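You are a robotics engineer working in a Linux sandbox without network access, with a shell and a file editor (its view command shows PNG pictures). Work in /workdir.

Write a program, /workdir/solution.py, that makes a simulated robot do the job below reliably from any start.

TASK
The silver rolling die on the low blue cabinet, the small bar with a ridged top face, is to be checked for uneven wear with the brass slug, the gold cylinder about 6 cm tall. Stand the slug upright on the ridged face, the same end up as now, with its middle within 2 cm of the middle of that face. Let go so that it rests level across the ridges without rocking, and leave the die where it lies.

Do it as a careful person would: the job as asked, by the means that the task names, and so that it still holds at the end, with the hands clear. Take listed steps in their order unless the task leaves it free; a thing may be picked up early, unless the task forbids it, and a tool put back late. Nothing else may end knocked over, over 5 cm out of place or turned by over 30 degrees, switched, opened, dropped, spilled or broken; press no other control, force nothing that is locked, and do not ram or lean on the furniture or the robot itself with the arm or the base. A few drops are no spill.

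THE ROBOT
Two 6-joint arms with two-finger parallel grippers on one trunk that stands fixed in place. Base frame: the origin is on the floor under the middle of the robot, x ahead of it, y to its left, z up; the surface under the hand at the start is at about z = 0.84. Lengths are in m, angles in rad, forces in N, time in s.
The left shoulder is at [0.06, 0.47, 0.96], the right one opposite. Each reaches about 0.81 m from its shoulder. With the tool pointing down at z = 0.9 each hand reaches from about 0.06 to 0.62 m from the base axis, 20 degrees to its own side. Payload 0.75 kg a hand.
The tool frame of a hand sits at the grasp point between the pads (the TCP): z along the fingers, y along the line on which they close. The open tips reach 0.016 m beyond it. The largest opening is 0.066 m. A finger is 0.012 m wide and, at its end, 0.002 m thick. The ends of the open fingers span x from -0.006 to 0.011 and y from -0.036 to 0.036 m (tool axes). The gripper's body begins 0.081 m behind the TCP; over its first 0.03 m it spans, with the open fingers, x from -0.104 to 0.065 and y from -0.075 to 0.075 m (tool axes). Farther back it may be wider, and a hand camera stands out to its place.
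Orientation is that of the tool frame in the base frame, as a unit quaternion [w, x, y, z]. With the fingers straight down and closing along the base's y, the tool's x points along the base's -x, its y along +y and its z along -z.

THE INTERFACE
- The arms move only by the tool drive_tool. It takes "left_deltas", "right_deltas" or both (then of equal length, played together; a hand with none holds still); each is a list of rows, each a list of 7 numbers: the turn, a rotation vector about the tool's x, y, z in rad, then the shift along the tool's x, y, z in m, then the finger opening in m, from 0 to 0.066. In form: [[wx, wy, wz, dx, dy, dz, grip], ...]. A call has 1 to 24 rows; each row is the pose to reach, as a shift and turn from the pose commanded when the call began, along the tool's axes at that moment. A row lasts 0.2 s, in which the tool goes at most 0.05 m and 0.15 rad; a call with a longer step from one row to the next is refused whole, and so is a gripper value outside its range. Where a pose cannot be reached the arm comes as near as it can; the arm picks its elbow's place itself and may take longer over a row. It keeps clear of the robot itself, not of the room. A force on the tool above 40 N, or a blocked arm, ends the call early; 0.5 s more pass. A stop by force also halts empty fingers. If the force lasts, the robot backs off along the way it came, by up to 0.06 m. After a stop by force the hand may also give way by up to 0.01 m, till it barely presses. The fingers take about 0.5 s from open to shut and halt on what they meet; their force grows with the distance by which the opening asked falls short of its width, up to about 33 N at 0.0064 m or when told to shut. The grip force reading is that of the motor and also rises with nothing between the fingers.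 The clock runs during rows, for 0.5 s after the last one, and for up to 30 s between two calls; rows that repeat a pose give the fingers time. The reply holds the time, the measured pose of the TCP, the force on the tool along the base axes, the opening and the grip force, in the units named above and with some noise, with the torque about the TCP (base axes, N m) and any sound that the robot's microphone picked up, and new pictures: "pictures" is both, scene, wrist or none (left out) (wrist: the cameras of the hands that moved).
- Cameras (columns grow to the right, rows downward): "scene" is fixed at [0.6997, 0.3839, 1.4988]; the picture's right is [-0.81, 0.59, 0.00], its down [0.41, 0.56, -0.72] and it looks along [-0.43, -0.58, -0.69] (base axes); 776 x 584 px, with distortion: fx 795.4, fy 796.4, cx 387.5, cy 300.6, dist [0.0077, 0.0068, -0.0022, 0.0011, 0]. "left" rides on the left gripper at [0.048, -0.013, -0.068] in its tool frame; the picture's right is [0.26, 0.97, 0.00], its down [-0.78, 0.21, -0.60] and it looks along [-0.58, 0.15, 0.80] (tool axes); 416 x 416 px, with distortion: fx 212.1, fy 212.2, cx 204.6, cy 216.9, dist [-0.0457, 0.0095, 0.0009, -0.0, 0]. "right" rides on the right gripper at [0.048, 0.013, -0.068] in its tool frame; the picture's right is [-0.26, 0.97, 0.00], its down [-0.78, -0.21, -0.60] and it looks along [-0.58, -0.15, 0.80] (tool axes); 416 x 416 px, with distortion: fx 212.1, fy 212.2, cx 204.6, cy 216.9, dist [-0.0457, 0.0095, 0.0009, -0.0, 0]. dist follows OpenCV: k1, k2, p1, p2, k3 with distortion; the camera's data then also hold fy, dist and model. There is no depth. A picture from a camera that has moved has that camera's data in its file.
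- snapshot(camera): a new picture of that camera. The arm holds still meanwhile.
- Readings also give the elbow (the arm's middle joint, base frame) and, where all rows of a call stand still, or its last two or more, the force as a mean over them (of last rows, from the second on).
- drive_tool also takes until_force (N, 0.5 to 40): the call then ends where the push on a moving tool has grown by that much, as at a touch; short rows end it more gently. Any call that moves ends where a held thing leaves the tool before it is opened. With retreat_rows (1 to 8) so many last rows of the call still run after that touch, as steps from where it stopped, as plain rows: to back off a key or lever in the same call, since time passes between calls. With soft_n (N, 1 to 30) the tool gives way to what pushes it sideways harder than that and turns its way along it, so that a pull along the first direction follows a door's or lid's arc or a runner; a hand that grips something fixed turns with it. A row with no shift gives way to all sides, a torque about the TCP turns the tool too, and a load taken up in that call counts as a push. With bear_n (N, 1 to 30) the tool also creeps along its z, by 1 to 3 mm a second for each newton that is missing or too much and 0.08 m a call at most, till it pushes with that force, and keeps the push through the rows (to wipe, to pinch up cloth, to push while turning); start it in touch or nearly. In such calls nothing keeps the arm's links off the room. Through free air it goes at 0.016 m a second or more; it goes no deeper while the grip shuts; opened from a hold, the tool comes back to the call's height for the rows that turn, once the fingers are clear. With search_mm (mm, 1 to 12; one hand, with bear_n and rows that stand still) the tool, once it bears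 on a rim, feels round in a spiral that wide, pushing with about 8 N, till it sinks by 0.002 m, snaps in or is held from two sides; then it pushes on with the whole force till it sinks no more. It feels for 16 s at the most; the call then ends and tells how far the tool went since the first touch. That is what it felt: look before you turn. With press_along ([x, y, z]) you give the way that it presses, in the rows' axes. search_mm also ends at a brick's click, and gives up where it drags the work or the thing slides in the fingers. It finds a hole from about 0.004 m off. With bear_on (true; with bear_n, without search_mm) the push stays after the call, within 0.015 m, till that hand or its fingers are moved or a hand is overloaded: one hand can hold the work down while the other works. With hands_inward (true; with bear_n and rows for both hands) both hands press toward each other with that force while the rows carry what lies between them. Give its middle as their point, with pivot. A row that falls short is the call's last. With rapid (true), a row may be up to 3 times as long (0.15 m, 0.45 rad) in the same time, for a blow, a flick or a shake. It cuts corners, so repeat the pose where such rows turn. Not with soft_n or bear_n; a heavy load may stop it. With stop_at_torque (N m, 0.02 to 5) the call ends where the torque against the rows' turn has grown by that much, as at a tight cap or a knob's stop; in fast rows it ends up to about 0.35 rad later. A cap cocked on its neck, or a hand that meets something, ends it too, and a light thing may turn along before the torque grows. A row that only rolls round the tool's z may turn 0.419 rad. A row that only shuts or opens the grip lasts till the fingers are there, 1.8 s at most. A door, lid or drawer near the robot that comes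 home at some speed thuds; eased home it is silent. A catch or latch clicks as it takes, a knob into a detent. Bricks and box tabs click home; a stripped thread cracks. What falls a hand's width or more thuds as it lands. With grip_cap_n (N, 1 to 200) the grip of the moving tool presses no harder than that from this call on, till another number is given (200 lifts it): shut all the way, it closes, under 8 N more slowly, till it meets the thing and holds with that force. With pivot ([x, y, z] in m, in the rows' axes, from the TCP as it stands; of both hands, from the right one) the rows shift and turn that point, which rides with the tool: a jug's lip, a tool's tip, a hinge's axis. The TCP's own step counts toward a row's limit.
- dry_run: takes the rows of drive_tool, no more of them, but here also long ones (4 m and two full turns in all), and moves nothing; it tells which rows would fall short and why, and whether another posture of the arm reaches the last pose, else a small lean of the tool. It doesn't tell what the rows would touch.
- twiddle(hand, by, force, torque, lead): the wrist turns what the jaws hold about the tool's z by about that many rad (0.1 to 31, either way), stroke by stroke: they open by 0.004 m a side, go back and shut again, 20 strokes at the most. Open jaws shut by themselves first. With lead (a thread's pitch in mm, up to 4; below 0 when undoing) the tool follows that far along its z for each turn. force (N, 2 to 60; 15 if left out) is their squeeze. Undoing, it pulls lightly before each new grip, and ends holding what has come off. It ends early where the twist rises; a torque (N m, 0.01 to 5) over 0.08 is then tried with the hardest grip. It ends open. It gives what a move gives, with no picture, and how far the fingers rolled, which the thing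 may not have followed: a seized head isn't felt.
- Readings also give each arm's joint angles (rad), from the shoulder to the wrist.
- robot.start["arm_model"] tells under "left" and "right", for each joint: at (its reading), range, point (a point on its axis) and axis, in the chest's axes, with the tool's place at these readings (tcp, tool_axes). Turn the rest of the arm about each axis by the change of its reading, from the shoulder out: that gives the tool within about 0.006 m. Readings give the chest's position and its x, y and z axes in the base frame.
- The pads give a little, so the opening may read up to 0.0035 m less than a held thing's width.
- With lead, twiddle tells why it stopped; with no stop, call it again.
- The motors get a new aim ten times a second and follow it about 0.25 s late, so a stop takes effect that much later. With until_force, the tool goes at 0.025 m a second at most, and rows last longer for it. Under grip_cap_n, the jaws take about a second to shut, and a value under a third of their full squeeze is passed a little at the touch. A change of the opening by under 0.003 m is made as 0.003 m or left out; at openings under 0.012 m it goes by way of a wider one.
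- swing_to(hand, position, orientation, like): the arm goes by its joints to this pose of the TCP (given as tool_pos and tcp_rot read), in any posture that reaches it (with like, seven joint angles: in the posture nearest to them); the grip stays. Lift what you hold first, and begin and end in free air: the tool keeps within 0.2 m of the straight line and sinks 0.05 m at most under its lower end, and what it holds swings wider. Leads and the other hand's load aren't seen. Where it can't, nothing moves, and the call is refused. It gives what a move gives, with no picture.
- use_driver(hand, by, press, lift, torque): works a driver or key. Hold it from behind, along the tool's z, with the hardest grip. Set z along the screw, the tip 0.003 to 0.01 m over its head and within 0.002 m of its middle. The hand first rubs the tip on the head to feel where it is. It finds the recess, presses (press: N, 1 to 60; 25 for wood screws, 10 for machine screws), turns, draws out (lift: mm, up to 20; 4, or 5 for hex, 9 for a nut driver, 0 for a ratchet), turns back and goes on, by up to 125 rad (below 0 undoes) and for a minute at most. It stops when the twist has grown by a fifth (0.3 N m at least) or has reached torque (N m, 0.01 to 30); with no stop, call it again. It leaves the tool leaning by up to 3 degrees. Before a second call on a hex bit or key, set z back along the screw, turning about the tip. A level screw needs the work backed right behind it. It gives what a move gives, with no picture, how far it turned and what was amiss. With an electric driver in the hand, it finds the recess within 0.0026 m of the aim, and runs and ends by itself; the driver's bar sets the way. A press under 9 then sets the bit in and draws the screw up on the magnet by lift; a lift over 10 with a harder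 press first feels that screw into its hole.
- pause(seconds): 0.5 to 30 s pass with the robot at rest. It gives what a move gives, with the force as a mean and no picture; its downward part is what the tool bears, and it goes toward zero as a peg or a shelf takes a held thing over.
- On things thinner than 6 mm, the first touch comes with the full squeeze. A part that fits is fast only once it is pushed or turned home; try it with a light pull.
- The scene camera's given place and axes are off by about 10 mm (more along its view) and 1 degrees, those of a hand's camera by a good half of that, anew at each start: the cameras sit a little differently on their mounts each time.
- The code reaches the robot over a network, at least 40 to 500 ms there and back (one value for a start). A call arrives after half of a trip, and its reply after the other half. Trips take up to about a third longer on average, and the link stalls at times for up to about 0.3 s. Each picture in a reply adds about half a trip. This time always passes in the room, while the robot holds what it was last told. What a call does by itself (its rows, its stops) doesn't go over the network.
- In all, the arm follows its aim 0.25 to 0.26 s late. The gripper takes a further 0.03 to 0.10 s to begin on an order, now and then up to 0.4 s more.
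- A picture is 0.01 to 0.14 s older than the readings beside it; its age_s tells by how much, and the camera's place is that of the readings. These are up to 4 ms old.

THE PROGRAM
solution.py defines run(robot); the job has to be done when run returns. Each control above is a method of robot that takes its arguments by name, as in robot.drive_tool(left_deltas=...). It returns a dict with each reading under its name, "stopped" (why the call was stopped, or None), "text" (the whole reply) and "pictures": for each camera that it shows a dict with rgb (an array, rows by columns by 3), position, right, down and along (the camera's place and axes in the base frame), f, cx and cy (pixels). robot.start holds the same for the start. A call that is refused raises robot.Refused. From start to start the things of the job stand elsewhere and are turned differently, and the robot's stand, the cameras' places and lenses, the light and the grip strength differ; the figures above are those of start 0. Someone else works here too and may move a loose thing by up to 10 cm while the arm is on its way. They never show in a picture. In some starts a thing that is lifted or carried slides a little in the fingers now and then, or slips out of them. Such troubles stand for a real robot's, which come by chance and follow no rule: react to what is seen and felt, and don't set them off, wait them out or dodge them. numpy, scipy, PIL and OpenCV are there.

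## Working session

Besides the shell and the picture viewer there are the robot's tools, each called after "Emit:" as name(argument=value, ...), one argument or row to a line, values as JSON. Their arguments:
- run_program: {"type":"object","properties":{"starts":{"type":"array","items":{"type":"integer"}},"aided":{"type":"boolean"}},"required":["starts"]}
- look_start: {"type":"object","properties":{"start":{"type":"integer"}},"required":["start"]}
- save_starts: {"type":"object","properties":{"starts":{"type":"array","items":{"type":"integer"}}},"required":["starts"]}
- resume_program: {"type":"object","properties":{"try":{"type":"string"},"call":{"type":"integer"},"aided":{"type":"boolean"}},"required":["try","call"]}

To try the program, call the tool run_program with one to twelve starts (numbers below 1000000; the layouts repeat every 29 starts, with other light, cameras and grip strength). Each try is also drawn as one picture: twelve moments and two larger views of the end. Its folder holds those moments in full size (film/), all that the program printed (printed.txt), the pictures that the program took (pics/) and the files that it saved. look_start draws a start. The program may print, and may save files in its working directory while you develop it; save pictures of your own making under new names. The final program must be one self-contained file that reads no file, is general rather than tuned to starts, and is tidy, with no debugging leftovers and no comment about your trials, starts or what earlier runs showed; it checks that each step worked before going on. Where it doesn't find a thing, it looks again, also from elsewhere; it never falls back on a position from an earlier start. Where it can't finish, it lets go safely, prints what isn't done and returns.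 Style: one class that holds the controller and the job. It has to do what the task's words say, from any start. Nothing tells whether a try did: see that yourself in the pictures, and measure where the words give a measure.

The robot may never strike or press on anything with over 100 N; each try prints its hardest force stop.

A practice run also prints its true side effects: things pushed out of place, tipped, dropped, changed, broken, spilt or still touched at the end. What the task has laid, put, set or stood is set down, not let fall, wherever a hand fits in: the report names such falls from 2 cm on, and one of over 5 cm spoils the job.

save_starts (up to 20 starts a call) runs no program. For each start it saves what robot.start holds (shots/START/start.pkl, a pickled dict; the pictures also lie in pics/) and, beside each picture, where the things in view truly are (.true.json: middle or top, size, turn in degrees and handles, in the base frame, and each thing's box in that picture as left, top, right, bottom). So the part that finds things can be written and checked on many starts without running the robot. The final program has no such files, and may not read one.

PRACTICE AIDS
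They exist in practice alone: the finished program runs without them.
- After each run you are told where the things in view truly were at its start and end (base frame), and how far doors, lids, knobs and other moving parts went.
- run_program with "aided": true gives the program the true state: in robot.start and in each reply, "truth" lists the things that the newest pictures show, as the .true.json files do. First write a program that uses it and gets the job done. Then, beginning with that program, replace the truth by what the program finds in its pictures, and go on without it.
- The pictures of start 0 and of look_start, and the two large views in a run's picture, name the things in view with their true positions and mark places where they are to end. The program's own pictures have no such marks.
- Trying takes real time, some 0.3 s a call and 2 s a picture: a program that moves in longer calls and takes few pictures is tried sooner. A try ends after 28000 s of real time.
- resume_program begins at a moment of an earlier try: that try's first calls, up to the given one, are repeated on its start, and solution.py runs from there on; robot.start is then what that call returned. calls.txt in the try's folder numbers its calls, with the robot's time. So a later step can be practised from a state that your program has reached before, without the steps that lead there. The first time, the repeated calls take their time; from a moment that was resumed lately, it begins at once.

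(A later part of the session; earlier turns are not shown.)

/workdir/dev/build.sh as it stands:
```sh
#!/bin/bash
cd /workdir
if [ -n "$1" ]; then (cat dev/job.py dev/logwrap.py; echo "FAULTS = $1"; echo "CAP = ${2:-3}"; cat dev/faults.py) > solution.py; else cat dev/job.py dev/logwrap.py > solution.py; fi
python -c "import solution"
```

Emit:
run_program(
  starts=[6,7,8,9,10,11,12,13,14,15],
  aided=true,
)

```text
start 6: the program ran to its end; ended at 44 s after 28 calls; force stops 0; side effects: none; picture: runs/015_start6/film.png
truly, at the start (base frame, m): brass slug middle [0.558, -0.09, 0.87], turned -111.0 degrees; rolling die middle [0.312, -0.082, 0.851], turned 121.0 degrees; steel plate middle [0.324, -0.225, 0.847], turned -86.0 degrees; steel plate middle [0.485, -0.223, 0.847], turned -84.0 degrees; M10 screw blank middle [0.335, -0.427, 0.868], turned -90.0 degrees; M10 screw blank middle [0.41, -0.427, 0.868], turned -90.0 degrees; parts bin middle [0.41, -0.455, 0.877], turned -90.0 degrees; M10 screw blank middle [0.335, -0.483, 0.868], turned -90.0 degrees; M10 screw blank middle [0.41, -0.483, 0.868], turned -90.0 degrees; M10 screw blank middle [0.485, -0.483, 0.868], turned -90.0 degrees; roller cabinet dies drawer middle [0.418, -0.303, 0.69], slid to 0.0 (shut 0.0, open 0.36)
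truly, at the end (base frame, m): brass slug middle [0.313, -0.079, 0.892], turned -92.0 degrees; rolling die middle [0.312, -0.082, 0.851], turned 121.0 degrees; steel plate middle [0.324, -0.225, 0.847], turned -86.0 degrees; steel plate middle [0.485, -0.223, 0.847], turned -84.0 degrees; parts bin middle [0.41, -0.455, 0.877], turned -90.0 degrees; M10 screw blank middle [0.335, -0.483, 0.868], turned -90.0 degrees; M10 screw blank middle [0.41, -0.483, 0.868], turned -90.0 degrees; M10 screw blank middle [0.485, -0.483, 0.868], turned -90.0 degrees
truly, parts that move: roller cabinet dies drawer slides from 0 (shut) to 360 (open) mm: 0 at the start, 0 to 0 on the way, 0 at the end
FAULT A [ 0.9 -0.4  0. ] / Done: the slug stands on the die, 3 mm from the middle of its face.

start 7: the program ran to its end; ended at 42 s after 27 calls; force stops 0; side effects: none; picture: runs/015_start7/film.png
truly, at the start (base frame, m): brass slug middle [0.555, -0.162, 0.87], turned 158.0 degrees; rolling die middle [0.495, -0.03, 0.851], turned 58.0 degrees; steel plate middle [0.478, -0.275, 0.847], turned -86.0 degrees; M10 screw blank middle [0.335, -0.477, 0.868], turned -90.0 degrees; M10 screw blank middle [0.41, -0.477, 0.868], turned -90.0 degrees; steel plate middle [0.639, -0.273, 0.847], turned -84.0 degrees; M10 screw blank middle [0.485, -0.477, 0.868], turned -90.0 degrees; parts bin middle [0.41, -0.505, 0.877], turned -90.0 degrees; M10 screw blank middle [0.335, -0.533, 0.868], turned -90.0 degrees; M10 screw blank middle [0.41, -0.533, 0.868], turned -90.0 degrees; M10 screw blank middle [0.485, -0.533, 0.868], turned -90.0 degrees
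truly, at the end (base frame, m): brass slug middle [0.494, -0.028, 0.892], turned 166.0 degrees; rolling die middle [0.495, -0.03, 0.851], turned 58.0 degrees; steel plate middle [0.478, -0.275, 0.847], turned -86.0 degrees; steel plate middle [0.639, -0.273, 0.847], turned -84.0 degrees; M10 screw blank middle [0.41, -0.477, 0.868], turned -90.0 degrees; M10 screw blank middle [0.485, -0.477, 0.868], turned -90.0 degrees; M10 screw blank middle [0.335, -0.477, 0.868], turned -90.0 degrees; parts bin middle [0.41, -0.505, 0.877], turned -90.0 degrees
truly, parts that move: roller cabinet keys drawer slides from 0 (shut) to 360 (open) mm: 0 at the start, 0 to 0 on the way, 0 at the end
FAULT a [1.  0.1 0. ] / Done: the slug stands on the die, 3 mm from the middle of its face.

start 8: the program ran to its end; ended at 45 s after 30 calls; force stops 0; side effects: none; picture: runs/015_start8/film.png
truly, at the start (base frame, m): brass slug middle [0.419, 0.074, 0.87], turned 174.0 degrees; rolling die middle [0.359, -0.05, 0.851], turned 75.0 degrees; steel plate middle [0.352, -0.175, 0.847], turned -86.0 degrees; steel plate middle [0.513, -0.173, 0.847], turned -84.0 degrees; M10 screw blank middle [0.385, -0.377, 0.868], turned -90.0 degrees; M10 screw blank middle [0.385, -0.433, 0.868], turned -90.0 degrees; parts bin middle [0.46, -0.405, 0.877], turned -90.0 degrees; M10 screw blank middle [0.535, -0.377, 0.868], turned -90.0 degrees; roller cabinet dies drawer middle [0.468, -0.252, 0.69], slid to 0.0 (shut 0.0, open 0.36)
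truly, at the end (base frame, m): brass slug middle [0.359, -0.054, 0.892], turned 161.0 degrees; rolling die middle [0.359, -0.05, 0.851], turned 75.0 degrees; M10 screw blank middle [0.385, -0.433, 0.868], turned -90.0 degrees; steel plate middle [0.352, -0.175, 0.847], turned -86.0 degrees; M10 screw blank middle [0.385, -0.377, 0.868], turned -90.0 degrees; M10 screw blank middle [0.46, -0.433, 0.868], turned -90.0 degrees; parts bin middle [0.46, -0.405, 0.877], turned -90.0 degrees; M10 screw blank middle [0.46, -0.377, 0.868], turned -90.0 degrees; steel plate middle [0.513, -0.173, 0.847], turned -84.0 degrees; M10 screw blank middle [0.535, -0.433, 0.868], turned -90.0 degrees; M10 screw blank middle [0.535, -0.377, 0.868], turned -90.0 degrees
truly, parts that move: roller cabinet dies drawer slides from 0 (shut) to 360 (open) mm: 0 at the start, 0 to 0 on the way, 0 at the end; roller cabinet keys drawer slides from 0 (shut) to 360 (open) mm: 0 at the start, 0 to 0 on the way, 0 at the end
FAULT B [0.2 1.  0. ] / Done: the slug stands on the die, 4 mm from the middle of its face.

start 9: the program ran to its end; ended at 45 s after 27 calls; force stops 0; side effects: none; picture: runs/015_start9/film.png
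truly, at the start (base frame, m): brass slug middle [0.494, -0.007, 0.87], turned -9.0 degrees; rolling die middle [0.469, -0.194, 0.851], turned 63.0 degrees; steel plate middle [0.413, -0.317, 0.847], turned -86.0 degrees; M10 screw blank middle [0.385, -0.427, 0.868], turned -90.0 degrees; steel plate middle [0.574, -0.315, 0.847], turned -84.0 degrees; parts bin middle [0.46, -0.455, 0.877], turned -90.0 degrees; M10 screw blank middle [0.385, -0.483, 0.868], turned -90.0 degrees; M10 screw blank middle [0.46, -0.483, 0.868], turned -90.0 degrees; roller cabinet dies drawer middle [0.468, -0.303, 0.69], slid to 0.0 (shut 0.0, open 0.36)
truly, at the end (base frame, m): brass slug middle [0.472, -0.193, 0.892], turned -23.0 degrees; rolling die middle [0.469, -0.194, 0.851], turned 63.0 degrees; steel plate middle [0.413, -0.317, 0.847], turned -86.0 degrees; M10 screw blank middle [0.385, -0.427, 0.868], turned -90.0 degrees; steel plate middle [0.574, -0.315, 0.847], turned -84.0 degrees; parts bin middle [0.46, -0.455, 0.877], turned -90.0 degrees
truly, parts that move: roller cabinet dies drawer slides from 0 (shut) to 360 (open) mm: 0 at the start, 0 to 0 on the way, 0 at the end
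FAULT B [-0.7  0.7  0. ] / Done: the slug stands on the die, 4 mm from the middle of its face.

start 10: the program ran to its end; ended at 240 s after 116 calls; force stops 8, the hardest at 40 N; side effects: none; picture: runs/015_start10/film.png
truly, at the start (base frame, m): brass slug middle [0.573, -0.091, 0.87], turned -112.0 degrees; rolling die middle [0.38, 0.023, 0.851], turned -63.0 degrees; M10 screw blank middle [0.385, -0.483, 0.868], turned -90.0 degrees; M10 screw blank middle [0.46, -0.483, 0.868], turned -90.0 degrees; M10 screw blank middle [0.385, -0.427, 0.868], turned -90.0 degrees; parts bin middle [0.46, -0.455, 0.877], turned -90.0 degrees; steel plate middle [0.38, -0.225, 0.847], turned -86.0 degrees; M10 screw blank middle [0.535, -0.483, 0.868], turned -90.0 degrees; M10 screw blank middle [0.46, -0.427, 0.868], turned -90.0 degrees; M10 screw blank middle [0.535, -0.427, 0.868], turned -90.0 degrees
truly, at the end (base frame, m): brass slug middle [0.541, -0.116, 0.855], turned -52.0 degrees; rolling die middle [0.38, 0.023, 0.851], turned -63.0 degrees; steel plate middle [0.541, -0.223, 0.847], turned -84.0 degrees; steel plate middle [0.38, -0.225, 0.847], turned -86.0 degrees; M10 screw blank middle [0.46, -0.427, 0.868], turned -90.0 degrees; M10 screw blank middle [0.535, -0.427, 0.868], turned -90.0 degrees; M10 screw blank middle [0.385, -0.427, 0.868], turned -90.0 degrees; parts bin middle [0.46, -0.455, 0.877], turned -90.0 degrees; roller cabinet dies drawer middle [0.468, -0.303, 0.69], slid to 0.0 (shut 0.0, open 0.36); M10 screw blank middle [0.46, -0.483, 0.868], turned -90.0 degrees; M10 screw blank middle [0.535, -0.483, 0.868], turned -90.0 degrees; M10 screw blank middle [0.385, -0.483, 0.868], turned -90.0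 degrees
truly, parts that move: roller cabinet dies drawer slides from 0 (shut) to 360 (open) mm: 0 at the start, 0 to 0 on the way, 0 at the end; roller cabinet keys drawer slides from 0 (shut) to 360 (open) mm: 0 at the start, 0 to 0 on the way, 0 at the end
FAULT C [-0.2 -1.   0. ] / Starting over: the slug slipped out of the fingers. / Starting over: the right hand stayed 17 mm short of its aim. / Starting over: the right hand stayed 18 mm short of its aim. / Starting over: the right hand stayed 17 mm short of its aim. / Starting over: the right hand stayed 16 mm short of its aim. / Starting over: the right hand stayed 17 mm short of its aim. / Starting over: the right hand stayed 17 mm short of its aim. / Starting over: the right hand stayed 17 mm short of its aim. / Not done: the slug does not stand on the middle of the die.

start 11: the program ran to its end; ended at 159 s after 78 calls; force stops 0; side effects: none; picture: runs/015_start11/film.png
truly, at the start (base frame, m): brass slug middle [0.516, 0.068, 0.87], turned -7.0 degrees; rolling die middle [0.414, -0.033, 0.851], turned -67.0 degrees; steel plate middle [0.429, -0.225, 0.847], turned -86.0 degrees; steel plate middle [0.59, -0.223, 0.847], turned -84.0 degrees; M10 screw blank middle [0.435, -0.427, 0.868], turned -90.0 degrees; M10 screw blank middle [0.51, -0.427, 0.868], turned -90.0 degrees; M10 screw blank middle [0.435, -0.483, 0.868], turned -90.0 degrees; parts bin middle [0.51, -0.455, 0.877], turned -90.0 degrees; M10 screw blank middle [0.51, -0.483, 0.868], turned -90.0 degrees; roller cabinet dies drawer middle [0.518, -0.302, 0.69], slid to 0.0 (shut 0.0, open 0.36)
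truly, at the end (base frame, m): brass slug middle [0.434, 0.015, 0.855], turned 34.0 degrees; rolling die middle [0.414, -0.033, 0.851], turned -67.0 degrees; steel plate middle [0.429, -0.225, 0.847], turned -86.0 degrees; steel plate middle [0.59, -0.223, 0.847], turned -84.0 degrees; M10 screw blank middle [0.435, -0.427, 0.868], turned -90.0 degrees; M10 screw blank middle [0.51, -0.427, 0.868], turned -90.0 degrees; roller cabinet dies drawer middle [0.518, -0.302, 0.69], slid to 0.0 (shut 0.0, open 0.36); parts bin middle [0.51, -0.455, 0.877], turned -90.0 degrees; M10 screw blank middle [0.435, -0.483, 0.868], turned -90.0 degrees
truly, parts that move: roller cabinet dies drawer slides from 0 (shut) to 360 (open) mm: 0 at the start, 0 to 0 on the way, 0 at the end
FAULT C [-0.7  0.7  0. ] / Starting over: the slug slipped out of the fingers. / Starting over: the right hand camera does not show the slug. / Starting over: the right hand camera does not show the slug. / Starting over: the right hand camera does not show the slug. / Starting over: the right hand camera does not show the slug. / Starting over: the right hand camera does not show the slug. / Starting over: the right hand camera does not show the slug. / Starting over: the right hand camera does not show the slug. / Not done: the slug does not stand on the middle of the die.

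start 12: the program ran to its end; ended at 116 s after 57 calls; force stops 0; side effects: none; picture: runs/015_start12/film.png
truly, at the start (base frame, m): brass slug middle [0.508, -0.049, 0.87], turned 9.0 degrees; rolling die middle [0.33, -0.066, 0.851], turned -118.0 degrees; steel plate middle [0.327, -0.225, 0.847], turned -86.0 degrees; steel plate middle [0.488, -0.223, 0.847], turned -84.0 degrees; M10 screw blank middle [0.385, -0.427, 0.868], turned -90.0 degrees; parts bin middle [0.46, -0.455, 0.877], turned -90.0 degrees; M10 screw blank middle [0.385, -0.483, 0.868], turned -90.0 degrees; M10 screw blank middle [0.46, -0.483, 0.868], turned -90.0 degrees; roller cabinet dies drawer middle [0.468, -0.303, 0.69], slid to 0.0 (shut 0.0, open 0.36)
truly, at the end (base frame, m): brass slug middle [0.332, -0.064, 0.892], turned 24.0 degrees; rolling die middle [0.33, -0.066, 0.851], turned -118.0 degrees; steel plate middle [0.327, -0.225, 0.847], turned -86.0 degrees; steel plate middle [0.488, -0.223, 0.847], turned -84.0 degrees; M10 screw blank middle [0.385, -0.427, 0.868], turned -90.0 degrees; M10 screw blank middle [0.385, -0.483, 0.868], turned -90.0 degrees; parts bin middle [0.46, -0.455, 0.877], turned -90.0 degrees; roller cabinet dies drawer middle [0.468, -0.303, 0.69], slid to 0.0 (shut 0.0, open 0.36)
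truly, parts that move: roller cabinet dies drawer slides from 0 (shut) to 360 (open) mm: 0 at the start, 0 to 0 on the way, 0 at the end; roller cabinet keys drawer slides from 0 (shut) to 360 (open) mm: 0 at the start, 0 to 0 on the way, 0 at the end
FAULT D [0.8 0.6 0. ] / Starting over: the slug slipped out of the fingers. / Done: the slug stands on the die, 4 mm from the middle of its face.

start 13: the program ran to its end; ended at 79 s after 55 calls; force stops 0; side effects: none; picture: runs/015_start13/film.png
truly, at the start (base frame, m): brass slug middle [0.536, -0.148, 0.87], turned 86.0 degrees; rolling die middle [0.384, -0.069, 0.851], turned -46.0 degrees; steel plate middle [0.413, -0.238, 0.847], turned -86.0 degrees; steel plate middle [0.574, -0.236, 0.847], turned -84.0 degrees; M10 screw blank middle [0.385, -0.477, 0.868], turned -90.0 degrees; M10 screw blank middle [0.46, -0.477, 0.868], turned -90.0 degrees; parts bin middle [0.46, -0.505, 0.877], turned -90.0 degrees; M10 screw blank middle [0.385, -0.533, 0.868], turned -90.0 degrees
truly, at the end (base frame, m): brass slug middle [0.388, -0.067, 0.892], turned 104.0 degrees; rolling die middle [0.384, -0.069, 0.851], turned -46.0 degrees; steel plate middle [0.413, -0.238, 0.847], turned -86.0 degrees; steel plate middle [0.574, -0.236, 0.847], turned -84.0 degrees; M10 screw blank middle [0.385, -0.477, 0.868], turned -90.0 degrees; M10 screw blank middle [0.46, -0.477, 0.868], turned -90.0 degrees; roller cabinet dies drawer middle [0.468, -0.352, 0.69], slid to 0.0 (shut 0.0, open 0.36); parts bin middle [0.46, -0.505, 0.877], turned -90.0 degrees
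truly, parts that move: roller cabinet dies drawer slides from 0 (shut) to 360 (open) mm: 0 at the start, 0 to 0 on the way, 0 at the end; roller cabinet keys drawer slides from 0 (shut) to 360 (open) mm: 0 at the start, 0 to 0 on the way, 0 at the end
FAULT E [-0.1  1.   0. ] / Starting over: the slug stands 26 mm off the middle. / Done: the slug stands on the die, 5 mm from the middle of its face.

start 14: the program ran to its end; ended at 98 s after 53 calls; force stops 0; side effects: none; picture: runs/015_start14/film.png
truly, at the start (base frame, m): brass slug middle [0.42, -0.208, 0.87], turned -150.0 degrees; rolling die middle [0.332, -0.19, 0.851], turned 80.0 degrees; M10 screw blank middle [0.385, -0.477, 0.868], turned -90.0 degrees; steel plate middle [0.413, -0.31, 0.847], turned -86.0 degrees; M10 screw blank middle [0.385, -0.533, 0.868], turned -90.0 degrees; M10 screw blank middle [0.46, -0.477, 0.868], turned -90.0 degrees; parts bin middle [0.46, -0.505, 0.877], turned -90.0 degrees; M10 screw blank middle [0.46, -0.533, 0.868], turned -90.0 degrees; M10 screw blank middle [0.535, -0.477, 0.868], turned -90.0 degrees; M10 screw blank middle [0.535, -0.533, 0.868], turned -90.0 degrees; steel plate middle [0.574, -0.309, 0.847], turned -84.0 degrees
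truly, at the end (base frame, m): brass slug middle [0.334, -0.189, 0.892], turned -144.0 degrees; rolling die middle [0.332, -0.19, 0.851], turned 79.0 degrees; steel plate middle [0.413, -0.31, 0.847], turned -86.0 degrees; M10 screw blank middle [0.385, -0.477, 0.868], turned -90.0 degrees; M10 screw blank middle [0.46, -0.477, 0.868], turned -90.0 degrees; M10 screw blank middle [0.385, -0.533, 0.868], turned -90.0 degrees; parts bin middle [0.46, -0.505, 0.877], turned -90.0 degrees; steel plate middle [0.574, -0.309, 0.847], turned -84.0 degrees; M10 screw blank middle [0.46, -0.533, 0.868], turned -90.0 degrees; M10 screw blank middle [0.535, -0.477, 0.868], turned -90.0 degrees; roller cabinet dies drawer middle [0.468, -0.352, 0.69], slid to 0.0 (shut 0.0, open 0.36); M10 screw blank middle [0.535, -0.533, 0.868], turned -90.0 degrees
truly, parts that move: roller cabinet dies drawer slides from 0 (shut) to 360 (open) mm: 0 at the start, 0 to 0 on the way, 0 at the end
FAULT F [1.  0.1 0. ] / Starting over: the slug stands 29 mm off the middle. / Done: the slug stands on the die, 3 mm from the middle of its face.

start 15: the program ran to its end; ended at 49 s after 32 calls; force stops 0; side effects: none; picture: runs/015_start15/film.png
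truly, at the start (base frame, m): brass slug middle [0.566, -0.128, 0.87], turned 160.0 degrees; rolling die middle [0.377, 0.036, 0.851], turned -159.0 degrees; M10 screw blank middle [0.385, -0.377, 0.868], turned -90.0 degrees; steel plate middle [0.475, -0.175, 0.847], turned -86.0 degrees; M10 screw blank middle [0.46, -0.377, 0.868], turned -90.0 degrees; parts bin middle [0.46, -0.405, 0.877], turned -90.0 degrees; M10 screw blank middle [0.385, -0.433, 0.868], turned -90.0 degrees; M10 screw blank middle [0.46, -0.433, 0.868], turned -90.0 degrees; M10 screw blank middle [0.535, -0.377, 0.868], turned -90.0 degrees; M10 screw blank middle [0.535, -0.433, 0.868], turned -90.0 degrees; steel plate middle [0.636, -0.173, 0.847], turned -84.0 degrees; roller cabinet dies drawer middle [0.468, -0.253, 0.69], slid to 0.0 (shut 0.0, open 0.36)
truly, at the end (base frame, m): brass slug middle [0.38, 0.04, 0.892], turned -176.0 degrees; rolling die middle [0.377, 0.036, 0.851], turned -159.0 degrees; steel plate middle [0.475, -0.175, 0.847], turned -86.0 degrees; M10 screw blank middle [0.385, -0.377, 0.868], turned -90.0 degrees; steel plate middle [0.636, -0.173, 0.847], turned -84.0 degrees; M10 screw blank middle [0.46, -0.377, 0.868], turned -90.0 degrees; parts bin middle [0.46, -0.405, 0.877], turned -90.0 degrees; M10 screw blank middle [0.385, -0.433, 0.868], turned -90.0 degrees; M10 screw blank middle [0.535, -0.377, 0.868], turned -90.0 degrees; M10 screw blank middle [0.46, -0.433, 0.868], turned -90.0 degrees
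truly, parts that move: roller cabinet dies drawer slides from 0 (shut) to 360 (open) mm: 0 at the start, 0 to 0 on the way, 0 at the end; roller cabinet keys drawer slides from 0 (shut) to 360 (open) mm: 0 at the start, 0 to 0 on the way, 0 at the end
FAULT B [-0. -1.  0.] / FAULT a [-0. -1.  0.] / Done: the slug stands on the die, 5 mm from the middle of its face.
```

```bash
cd /workdir; python - <<'E'
import pickle,os,numpy as np,re
n=0
for run in sorted(os.listdir('runs')):
    f=f'runs/{run}/log.pkl'
    if not os.path.exists(f): continue
    try: L=pickle.load(open(f,'rb'))
    except Exception as e: continue
    n+=1; first={}; gripped=False; msg=set()
    for e in L:
        r=e['reply']
        if min(r.get('left_width',1),r.get('right_width',1))<0.05: gripped=True
        for t in r.get('truth',[]):
            if t['name'] in('brass slug','rolling die') :
                c=np.array(t['centre']); first.setdefault(t['name'],c)
                if np.linalg.norm(c-first[t['name']])>0.004 and not (gripped and 'slug' in t['name']): msg.add(t['name'])
        for w in re.findall(r'(?i)(thud|slid|slip|left the|sound[^\n]*)',r.get('text','')): msg.add(w[:60])
    if msg: print(run,msg)
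print(n)
L=pickle.load(open('runs/015_start10/log.pkl','rb'))
for e in L[12:22]:
    print(e['tag'],e['reply']['stopped'],[t for t in e['reply'].get('truth',[]) if 'slug' in t['name']])
E
sed -n 18,50p runs/015_start12/out.txt | cut -c1-140
```

```text
#12 26.0 pick.grasp.set_grip r w24.1 F20
#13 28.1 pick.grasp.set_grip r w66.0 F23
#14 29.3 pick.grasp.move r w66.0 F26 err [-1 -1  0] r0.624 t35/3
#15 30.6 pick.grasp r w66.0 F23 slug [511 -54 870] t0 die [330 -66 851] t0
#16 32.2 pick.grasp.move r w66.0 F20 err [ 1 -1  1] r0.623 t35/3
#17 33.4 pick.grasp r w66.0 F18 slug [511 -54 870] t0 die [330 -66 851] t0
#18 35.9 pick.grasp.set_grip r w25.5 F7
#19 37.1 pick.watch_slug r w25.5 F7 slug [515 -59 870] t0 die [330 -66 851] t0
     saw slug [533 -60 864] lean [ 3.2 -0.3] yaw -28 score 0.99 [ 4.6 -4.1 10.4]
#20 39.5 lift.move r w25.5 F12 err [-2  1 -1] r0.624 t35/3
#21 40.7 lift.watch_slug r w25.5 F13 slug [509 -54 911] t1 die [330 -66 851] t0
     saw slug [527 -54 905] lean [ 2.3 -0.2] yaw -61 score 0.98 [ 4.6 -4.7 10.8]
FAULT D [0.8 0.6 0. ]
#22 43.9 _centre.<lambda>.centre_over_die._carry.<lambda>.carry.move.drive_tool r w0.3 F3 err [152  23  12] r0.468 t35/3 STOP stopped in row
#23 45.3 _centre.<lambda>.centre_over_die._carry.<lambda>.carry.move.drive_tool r w0.3 F3 err [152  23  12] r0.468 t35/3
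Starting over: the slug slipped out of the fingers.
#24 47.5 recover.let_go.set_grip r w66.0 F5
#25 50.2 recover.let_go.move r w66.0 F19 err [ 1 -1  5] r0.532 t36/3
#26 52.0 recover.let_go.move r w66.0 F17 err [0 0 2] r0.472 t36/3
#27 55.3 _survey.<lambda>.survey.overviews.park.move r w66.0 F15 err [-1 -2  0] r0.250 t0/0
#28 56.5 _survey.<lambda>.survey.overviews r w66.0 F14 slug [494 -48 870] t0 die [330 -66 851] t0
     saw slug [520 -42 870] lean [ 0. -0.] yaw -78 score 0.94 
     saw die [364 -58 851] lean [0. 0.] yaw 62 score 1.09 
#29 61.1 _inspect.<lambda>.inspect.move r w66.0 F14 err [-2  1  0] r0.402 t35/0
#30 62.3 _inspect.<lambda>.inspect r w66.0 F13 slug [494 -48 870] t0 die [330 -66 851] t0
     saw die [337 -60 844] lean [-0.1 -0.5] yaw 63 score 0.93 
#31 65.2 pick._inspect.<lambda>.inspect.move r w66.0 F16 err [ 1  1 -2] r0.518 t35/0
#32 66.5 pick._inspect.<lambda>.inspect r w66.0 F16 slug [494 -48 870] t0 die [330 -66 851] t0
     saw slug [508 -41 860] lean [3.6 0.8] yaw -25 score 0.98 
#33 69.1 pick.move r w66.0 F16 err [0 2 0] r0.576 t35/0
#34 70.3 pick r w66.0 F15 slug [494 -48 870] t0 die [330 -66 851] t0
     saw slug [511 -46 864] lean [4.8 1. ] yaw -20 score 1.00 
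#35 73.4 pick.grasp.move r w66.0 F22 err [ 1 -2 -1] r0.622 t35/5Traceback (most recent call last):
  File "<stdin>", line 10, in <module>
TypeError: tuple indices must be integers or slices, not str
```

```bash
cd /workdir; python - <<'E'
import pickle,os,numpy as np,re
n=0
for run in sorted(os.listdir('runs')):
    f=f'runs/{run}/log.pkl'
    if not os.path.exists(f): continue
    try: L=pickle.load(open(f,'rb'))
    except Exception as e: continue
    if not isinstance(L[0],dict): continue
    n+=1; first={}; gripped=False; msg=set()
    for e in L:
        r=e['reply']
        if min(r.get('left_width',1),r.get('right_width',1))<0.05: gripped=True
        for t in r.get('truth',[]):
            if t['name'] in('brass slug','rolling die') :
                c=np.array(t['centre']); first.setdefault(t['name'],c)
                if np.linalg.norm(c-first[t['name']])>0.004 and not (gripped and 'slug' in t['name']): msg.add(t['name'])
        for w in re.findall(r'(?i)(thud|slid|slip|left the|sound[^\n]*)',r.get('text','')): msg.add(w[:60])
    if msg: print(run,msg)
print(n)
for run in ('015_start10','015_start11','015_start12'):
  L=pickle.load(open(f'runs/{run}/log.pkl','rb')); k=[i for i,e in enumerate(L) if e['reply']['stopped']]
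  print(run,[L[i]['reply']['text'][:300] for i in k[:1]])
  for e in L[12:34]:
    s=[t for t in e['reply'].get('truth',[]) if 'slug' in t['name']]
    if s and e['reply']['pictures']: print(e['tag'][-20:],s[0]['centre'],s[0]['yaw'],s[0]['tilt'],s[0]['size'])
E
```

```text
Traceback (most recent call last):
  File "<stdin>", line 11, in <module>
KeyError: 'reply'
```

```bash
cd /workdir; cat > dev/scan.py <<'E'
import pickle,os,numpy as np,re,sys
n=0
for run in sorted(os.listdir('runs')):
    f=f'runs/{run}/log.pkl'
    if not os.path.exists(f) or run[:3]<sys.argv[1]: continue
    L=pickle.load(open(f,'rb'))
    if not isinstance(L[0],dict) or 'reply' not in L[0]: continue
    n+=1; first={}; gripped=False; msg=set()
    for e in L:
        r=e['reply']
        if min(r.get('left_width',1),r.get('right_width',1))<0.05: gripped=True
        for t in r.get('truth',[]):
            if t['name'] in('brass slug','rolling die') :
                c=np.array(t['centre']); first.setdefault(t['name'],c)
                if np.linalg.norm(c-first[t['name']])>0.004 and not (gripped and 'slug' in t['name']): msg.add(t['name'])
        for w in re.findall(r'(?i)(thud|slid|slip|left the|sound[^\n]*)',r.get('text','')): msg.add(w[:60])
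    if msg: print(run,msg)
print(n)
E
python dev/scan.py 000; python - <<'E'
import pickle
for run in ('015_start10','015_start11','015_start12'):
  L=pickle.load(open(f'/workdir/runs/{run}/log.pkl','rb')); k=[i for i,e in enumerate(L) if e['reply']['stopped']]
  print(run,[L[i]['reply']['text'][:200] for i in k[:1]])
  for e in L[12:29]:
    s=[t for t in e['reply'].get('truth',[]) if 'slug' in t['name']]
    if s and e['reply']['pictures']: print(e['tag'][-20:],s[0]['centre'],s[0]['yaw'],s[0]['tilt'],s[0]['size'])
E
```

```text
008_start4 {'brass slug'}
015_start10 {'left the'}
015_start11 {'left the'}
015_start12 {'left the'}
62
015_start10 ['time_s: 29.9\nleft_tool_pos: [0.3084, 0.4736, 1.1026]\nleft_tcp_rot: [0.002, -0.001, 1.0, -0.009]\nleft_contact_force: [-0.5, -0.1, -1.9]\nleft_ft_torque: [-0.02, -0.3, 0.0]\nleft_width: 0.066\nleft_grip_fo']
lift.watch_slug [0.572, -0.091, 0.908] -111.0 0 [0.03, 0.029, 0.06]
da>.survey.overviews [0.541, -0.116, 0.855] -52.0 90 [0.03, 0.029, 0.06]
ect.<lambda>.inspect [0.541, -0.116, 0.855] -52.0 90 [0.03, 0.029, 0.06]
ect.<lambda>.inspect [0.541, -0.116, 0.855] -52.0 90 [0.03, 0.029, 0.06]
pick [0.541, -0.116, 0.855] -52.0 90 [0.03, 0.029, 0.06]
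015_start11 ['time_s: 23.7\nleft_tool_pos: [0.4969, 0.0482, 0.9244]\nleft_tcp_rot: [0.286, 0.334, 0.89, -0.124]\nleft_contact_force: [-4.8, 3.3, -2.3]\nleft_ft_torque: [-0.15, -0.33, -0.04]\nleft_width: 0.0018\nleft_grip']
lift.watch_slug [0.517, 0.072, 0.909] -1.0 4 [0.03, 0.029, 0.06]
da>.survey.overviews [0.434, 0.015, 0.855] 34.0 90 [0.03, 0.029, 0.06]
ect.<lambda>.inspect [0.434, 0.015, 0.855] 34.0 90 [0.03, 0.029, 0.06]
ect.<lambda>.inspect [0.434, 0.015, 0.855] 34.0 90 [0.03, 0.029, 0.06]
da>.survey.overviews [0.434, 0.015, 0.855] 34.0 90 [0.03, 0.029, 0.06]
da>.survey.overviews [0.434, 0.015, 0.855] 34.0 90 [0.03, 0.029, 0.06]
015_start12 ['time_s: 43.9\nleft_tool_pos: [0.3101, 0.4718, 1.101]\nleft_tcp_rot: [0.001, 0.0, 1.0, -0.009]\nleft_contact_force: [-0.3, -0.5, -0.4]\nleft_ft_torque: [-0.03, -0.11, 0.02]\nleft_width: 0.066\nleft_grip_forc']
pick.grasp [0.511, -0.054, 0.87] 6.0 0 [0.03, 0.029, 0.06]
pick.grasp [0.511, -0.054, 0.87] 6.0 0 [0.03, 0.029, 0.06]
pick.watch_slug [0.515, -0.059, 0.87] 4.0 0 [0.03, 0.029, 0.06]
lift.watch_slug [0.509, -0.054, 0.911] 4.0 1 [0.03, 0.029, 0.06]
da>.survey.overviews [0.494, -0.048, 0.87] 14.0 0 [0.03, 0.029, 0.06]
```

```bash
cd /workdir; python - <<'E'
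import pickle
L=pickle.load(open('runs/008_start4/log.pkl','rb'))
for e in L[:14]:
    s=[t for t in e['reply'].get('truth',[]) if 'slug' in t['name']]
    if e['reply']['pictures']: print(e['tag'],s and (s[0]['centre'],s[0]['tilt']),e['reply']['left_tool_pos'])
E
dev/build.sh
```

```text
start ([0.644, 0.06, 0.87], 0) [0.3146, 0.1621, 1.0511]
high ([0.644, 0.06, 0.87], 0) [0.553, 0.1225, 0.9893]
near ([0.644, 0.06, 0.87], 0) [0.6086, 0.086, 0.8997]
at ([0.649, 0.059, 0.87], 0) [0.6433, 0.0595, 0.8818]
shut ([0.657, 0.07, 0.871], 4) [0.6416, 0.0559, 0.8827]
draw ([0.592, 0.069, 0.871], 4) [0.5762, 0.0557, 0.8831]
lift ([0.59, 0.068, 0.91], 4) [0.5747, 0.0558, 0.9222]
before ([0.52, 0.012, 0.913], 4) [0.5032, 0.0015, 0.9253]
over ([0.547, -0.019, 0.9], 4) [0.5311, -0.0293, 0.9122]
```

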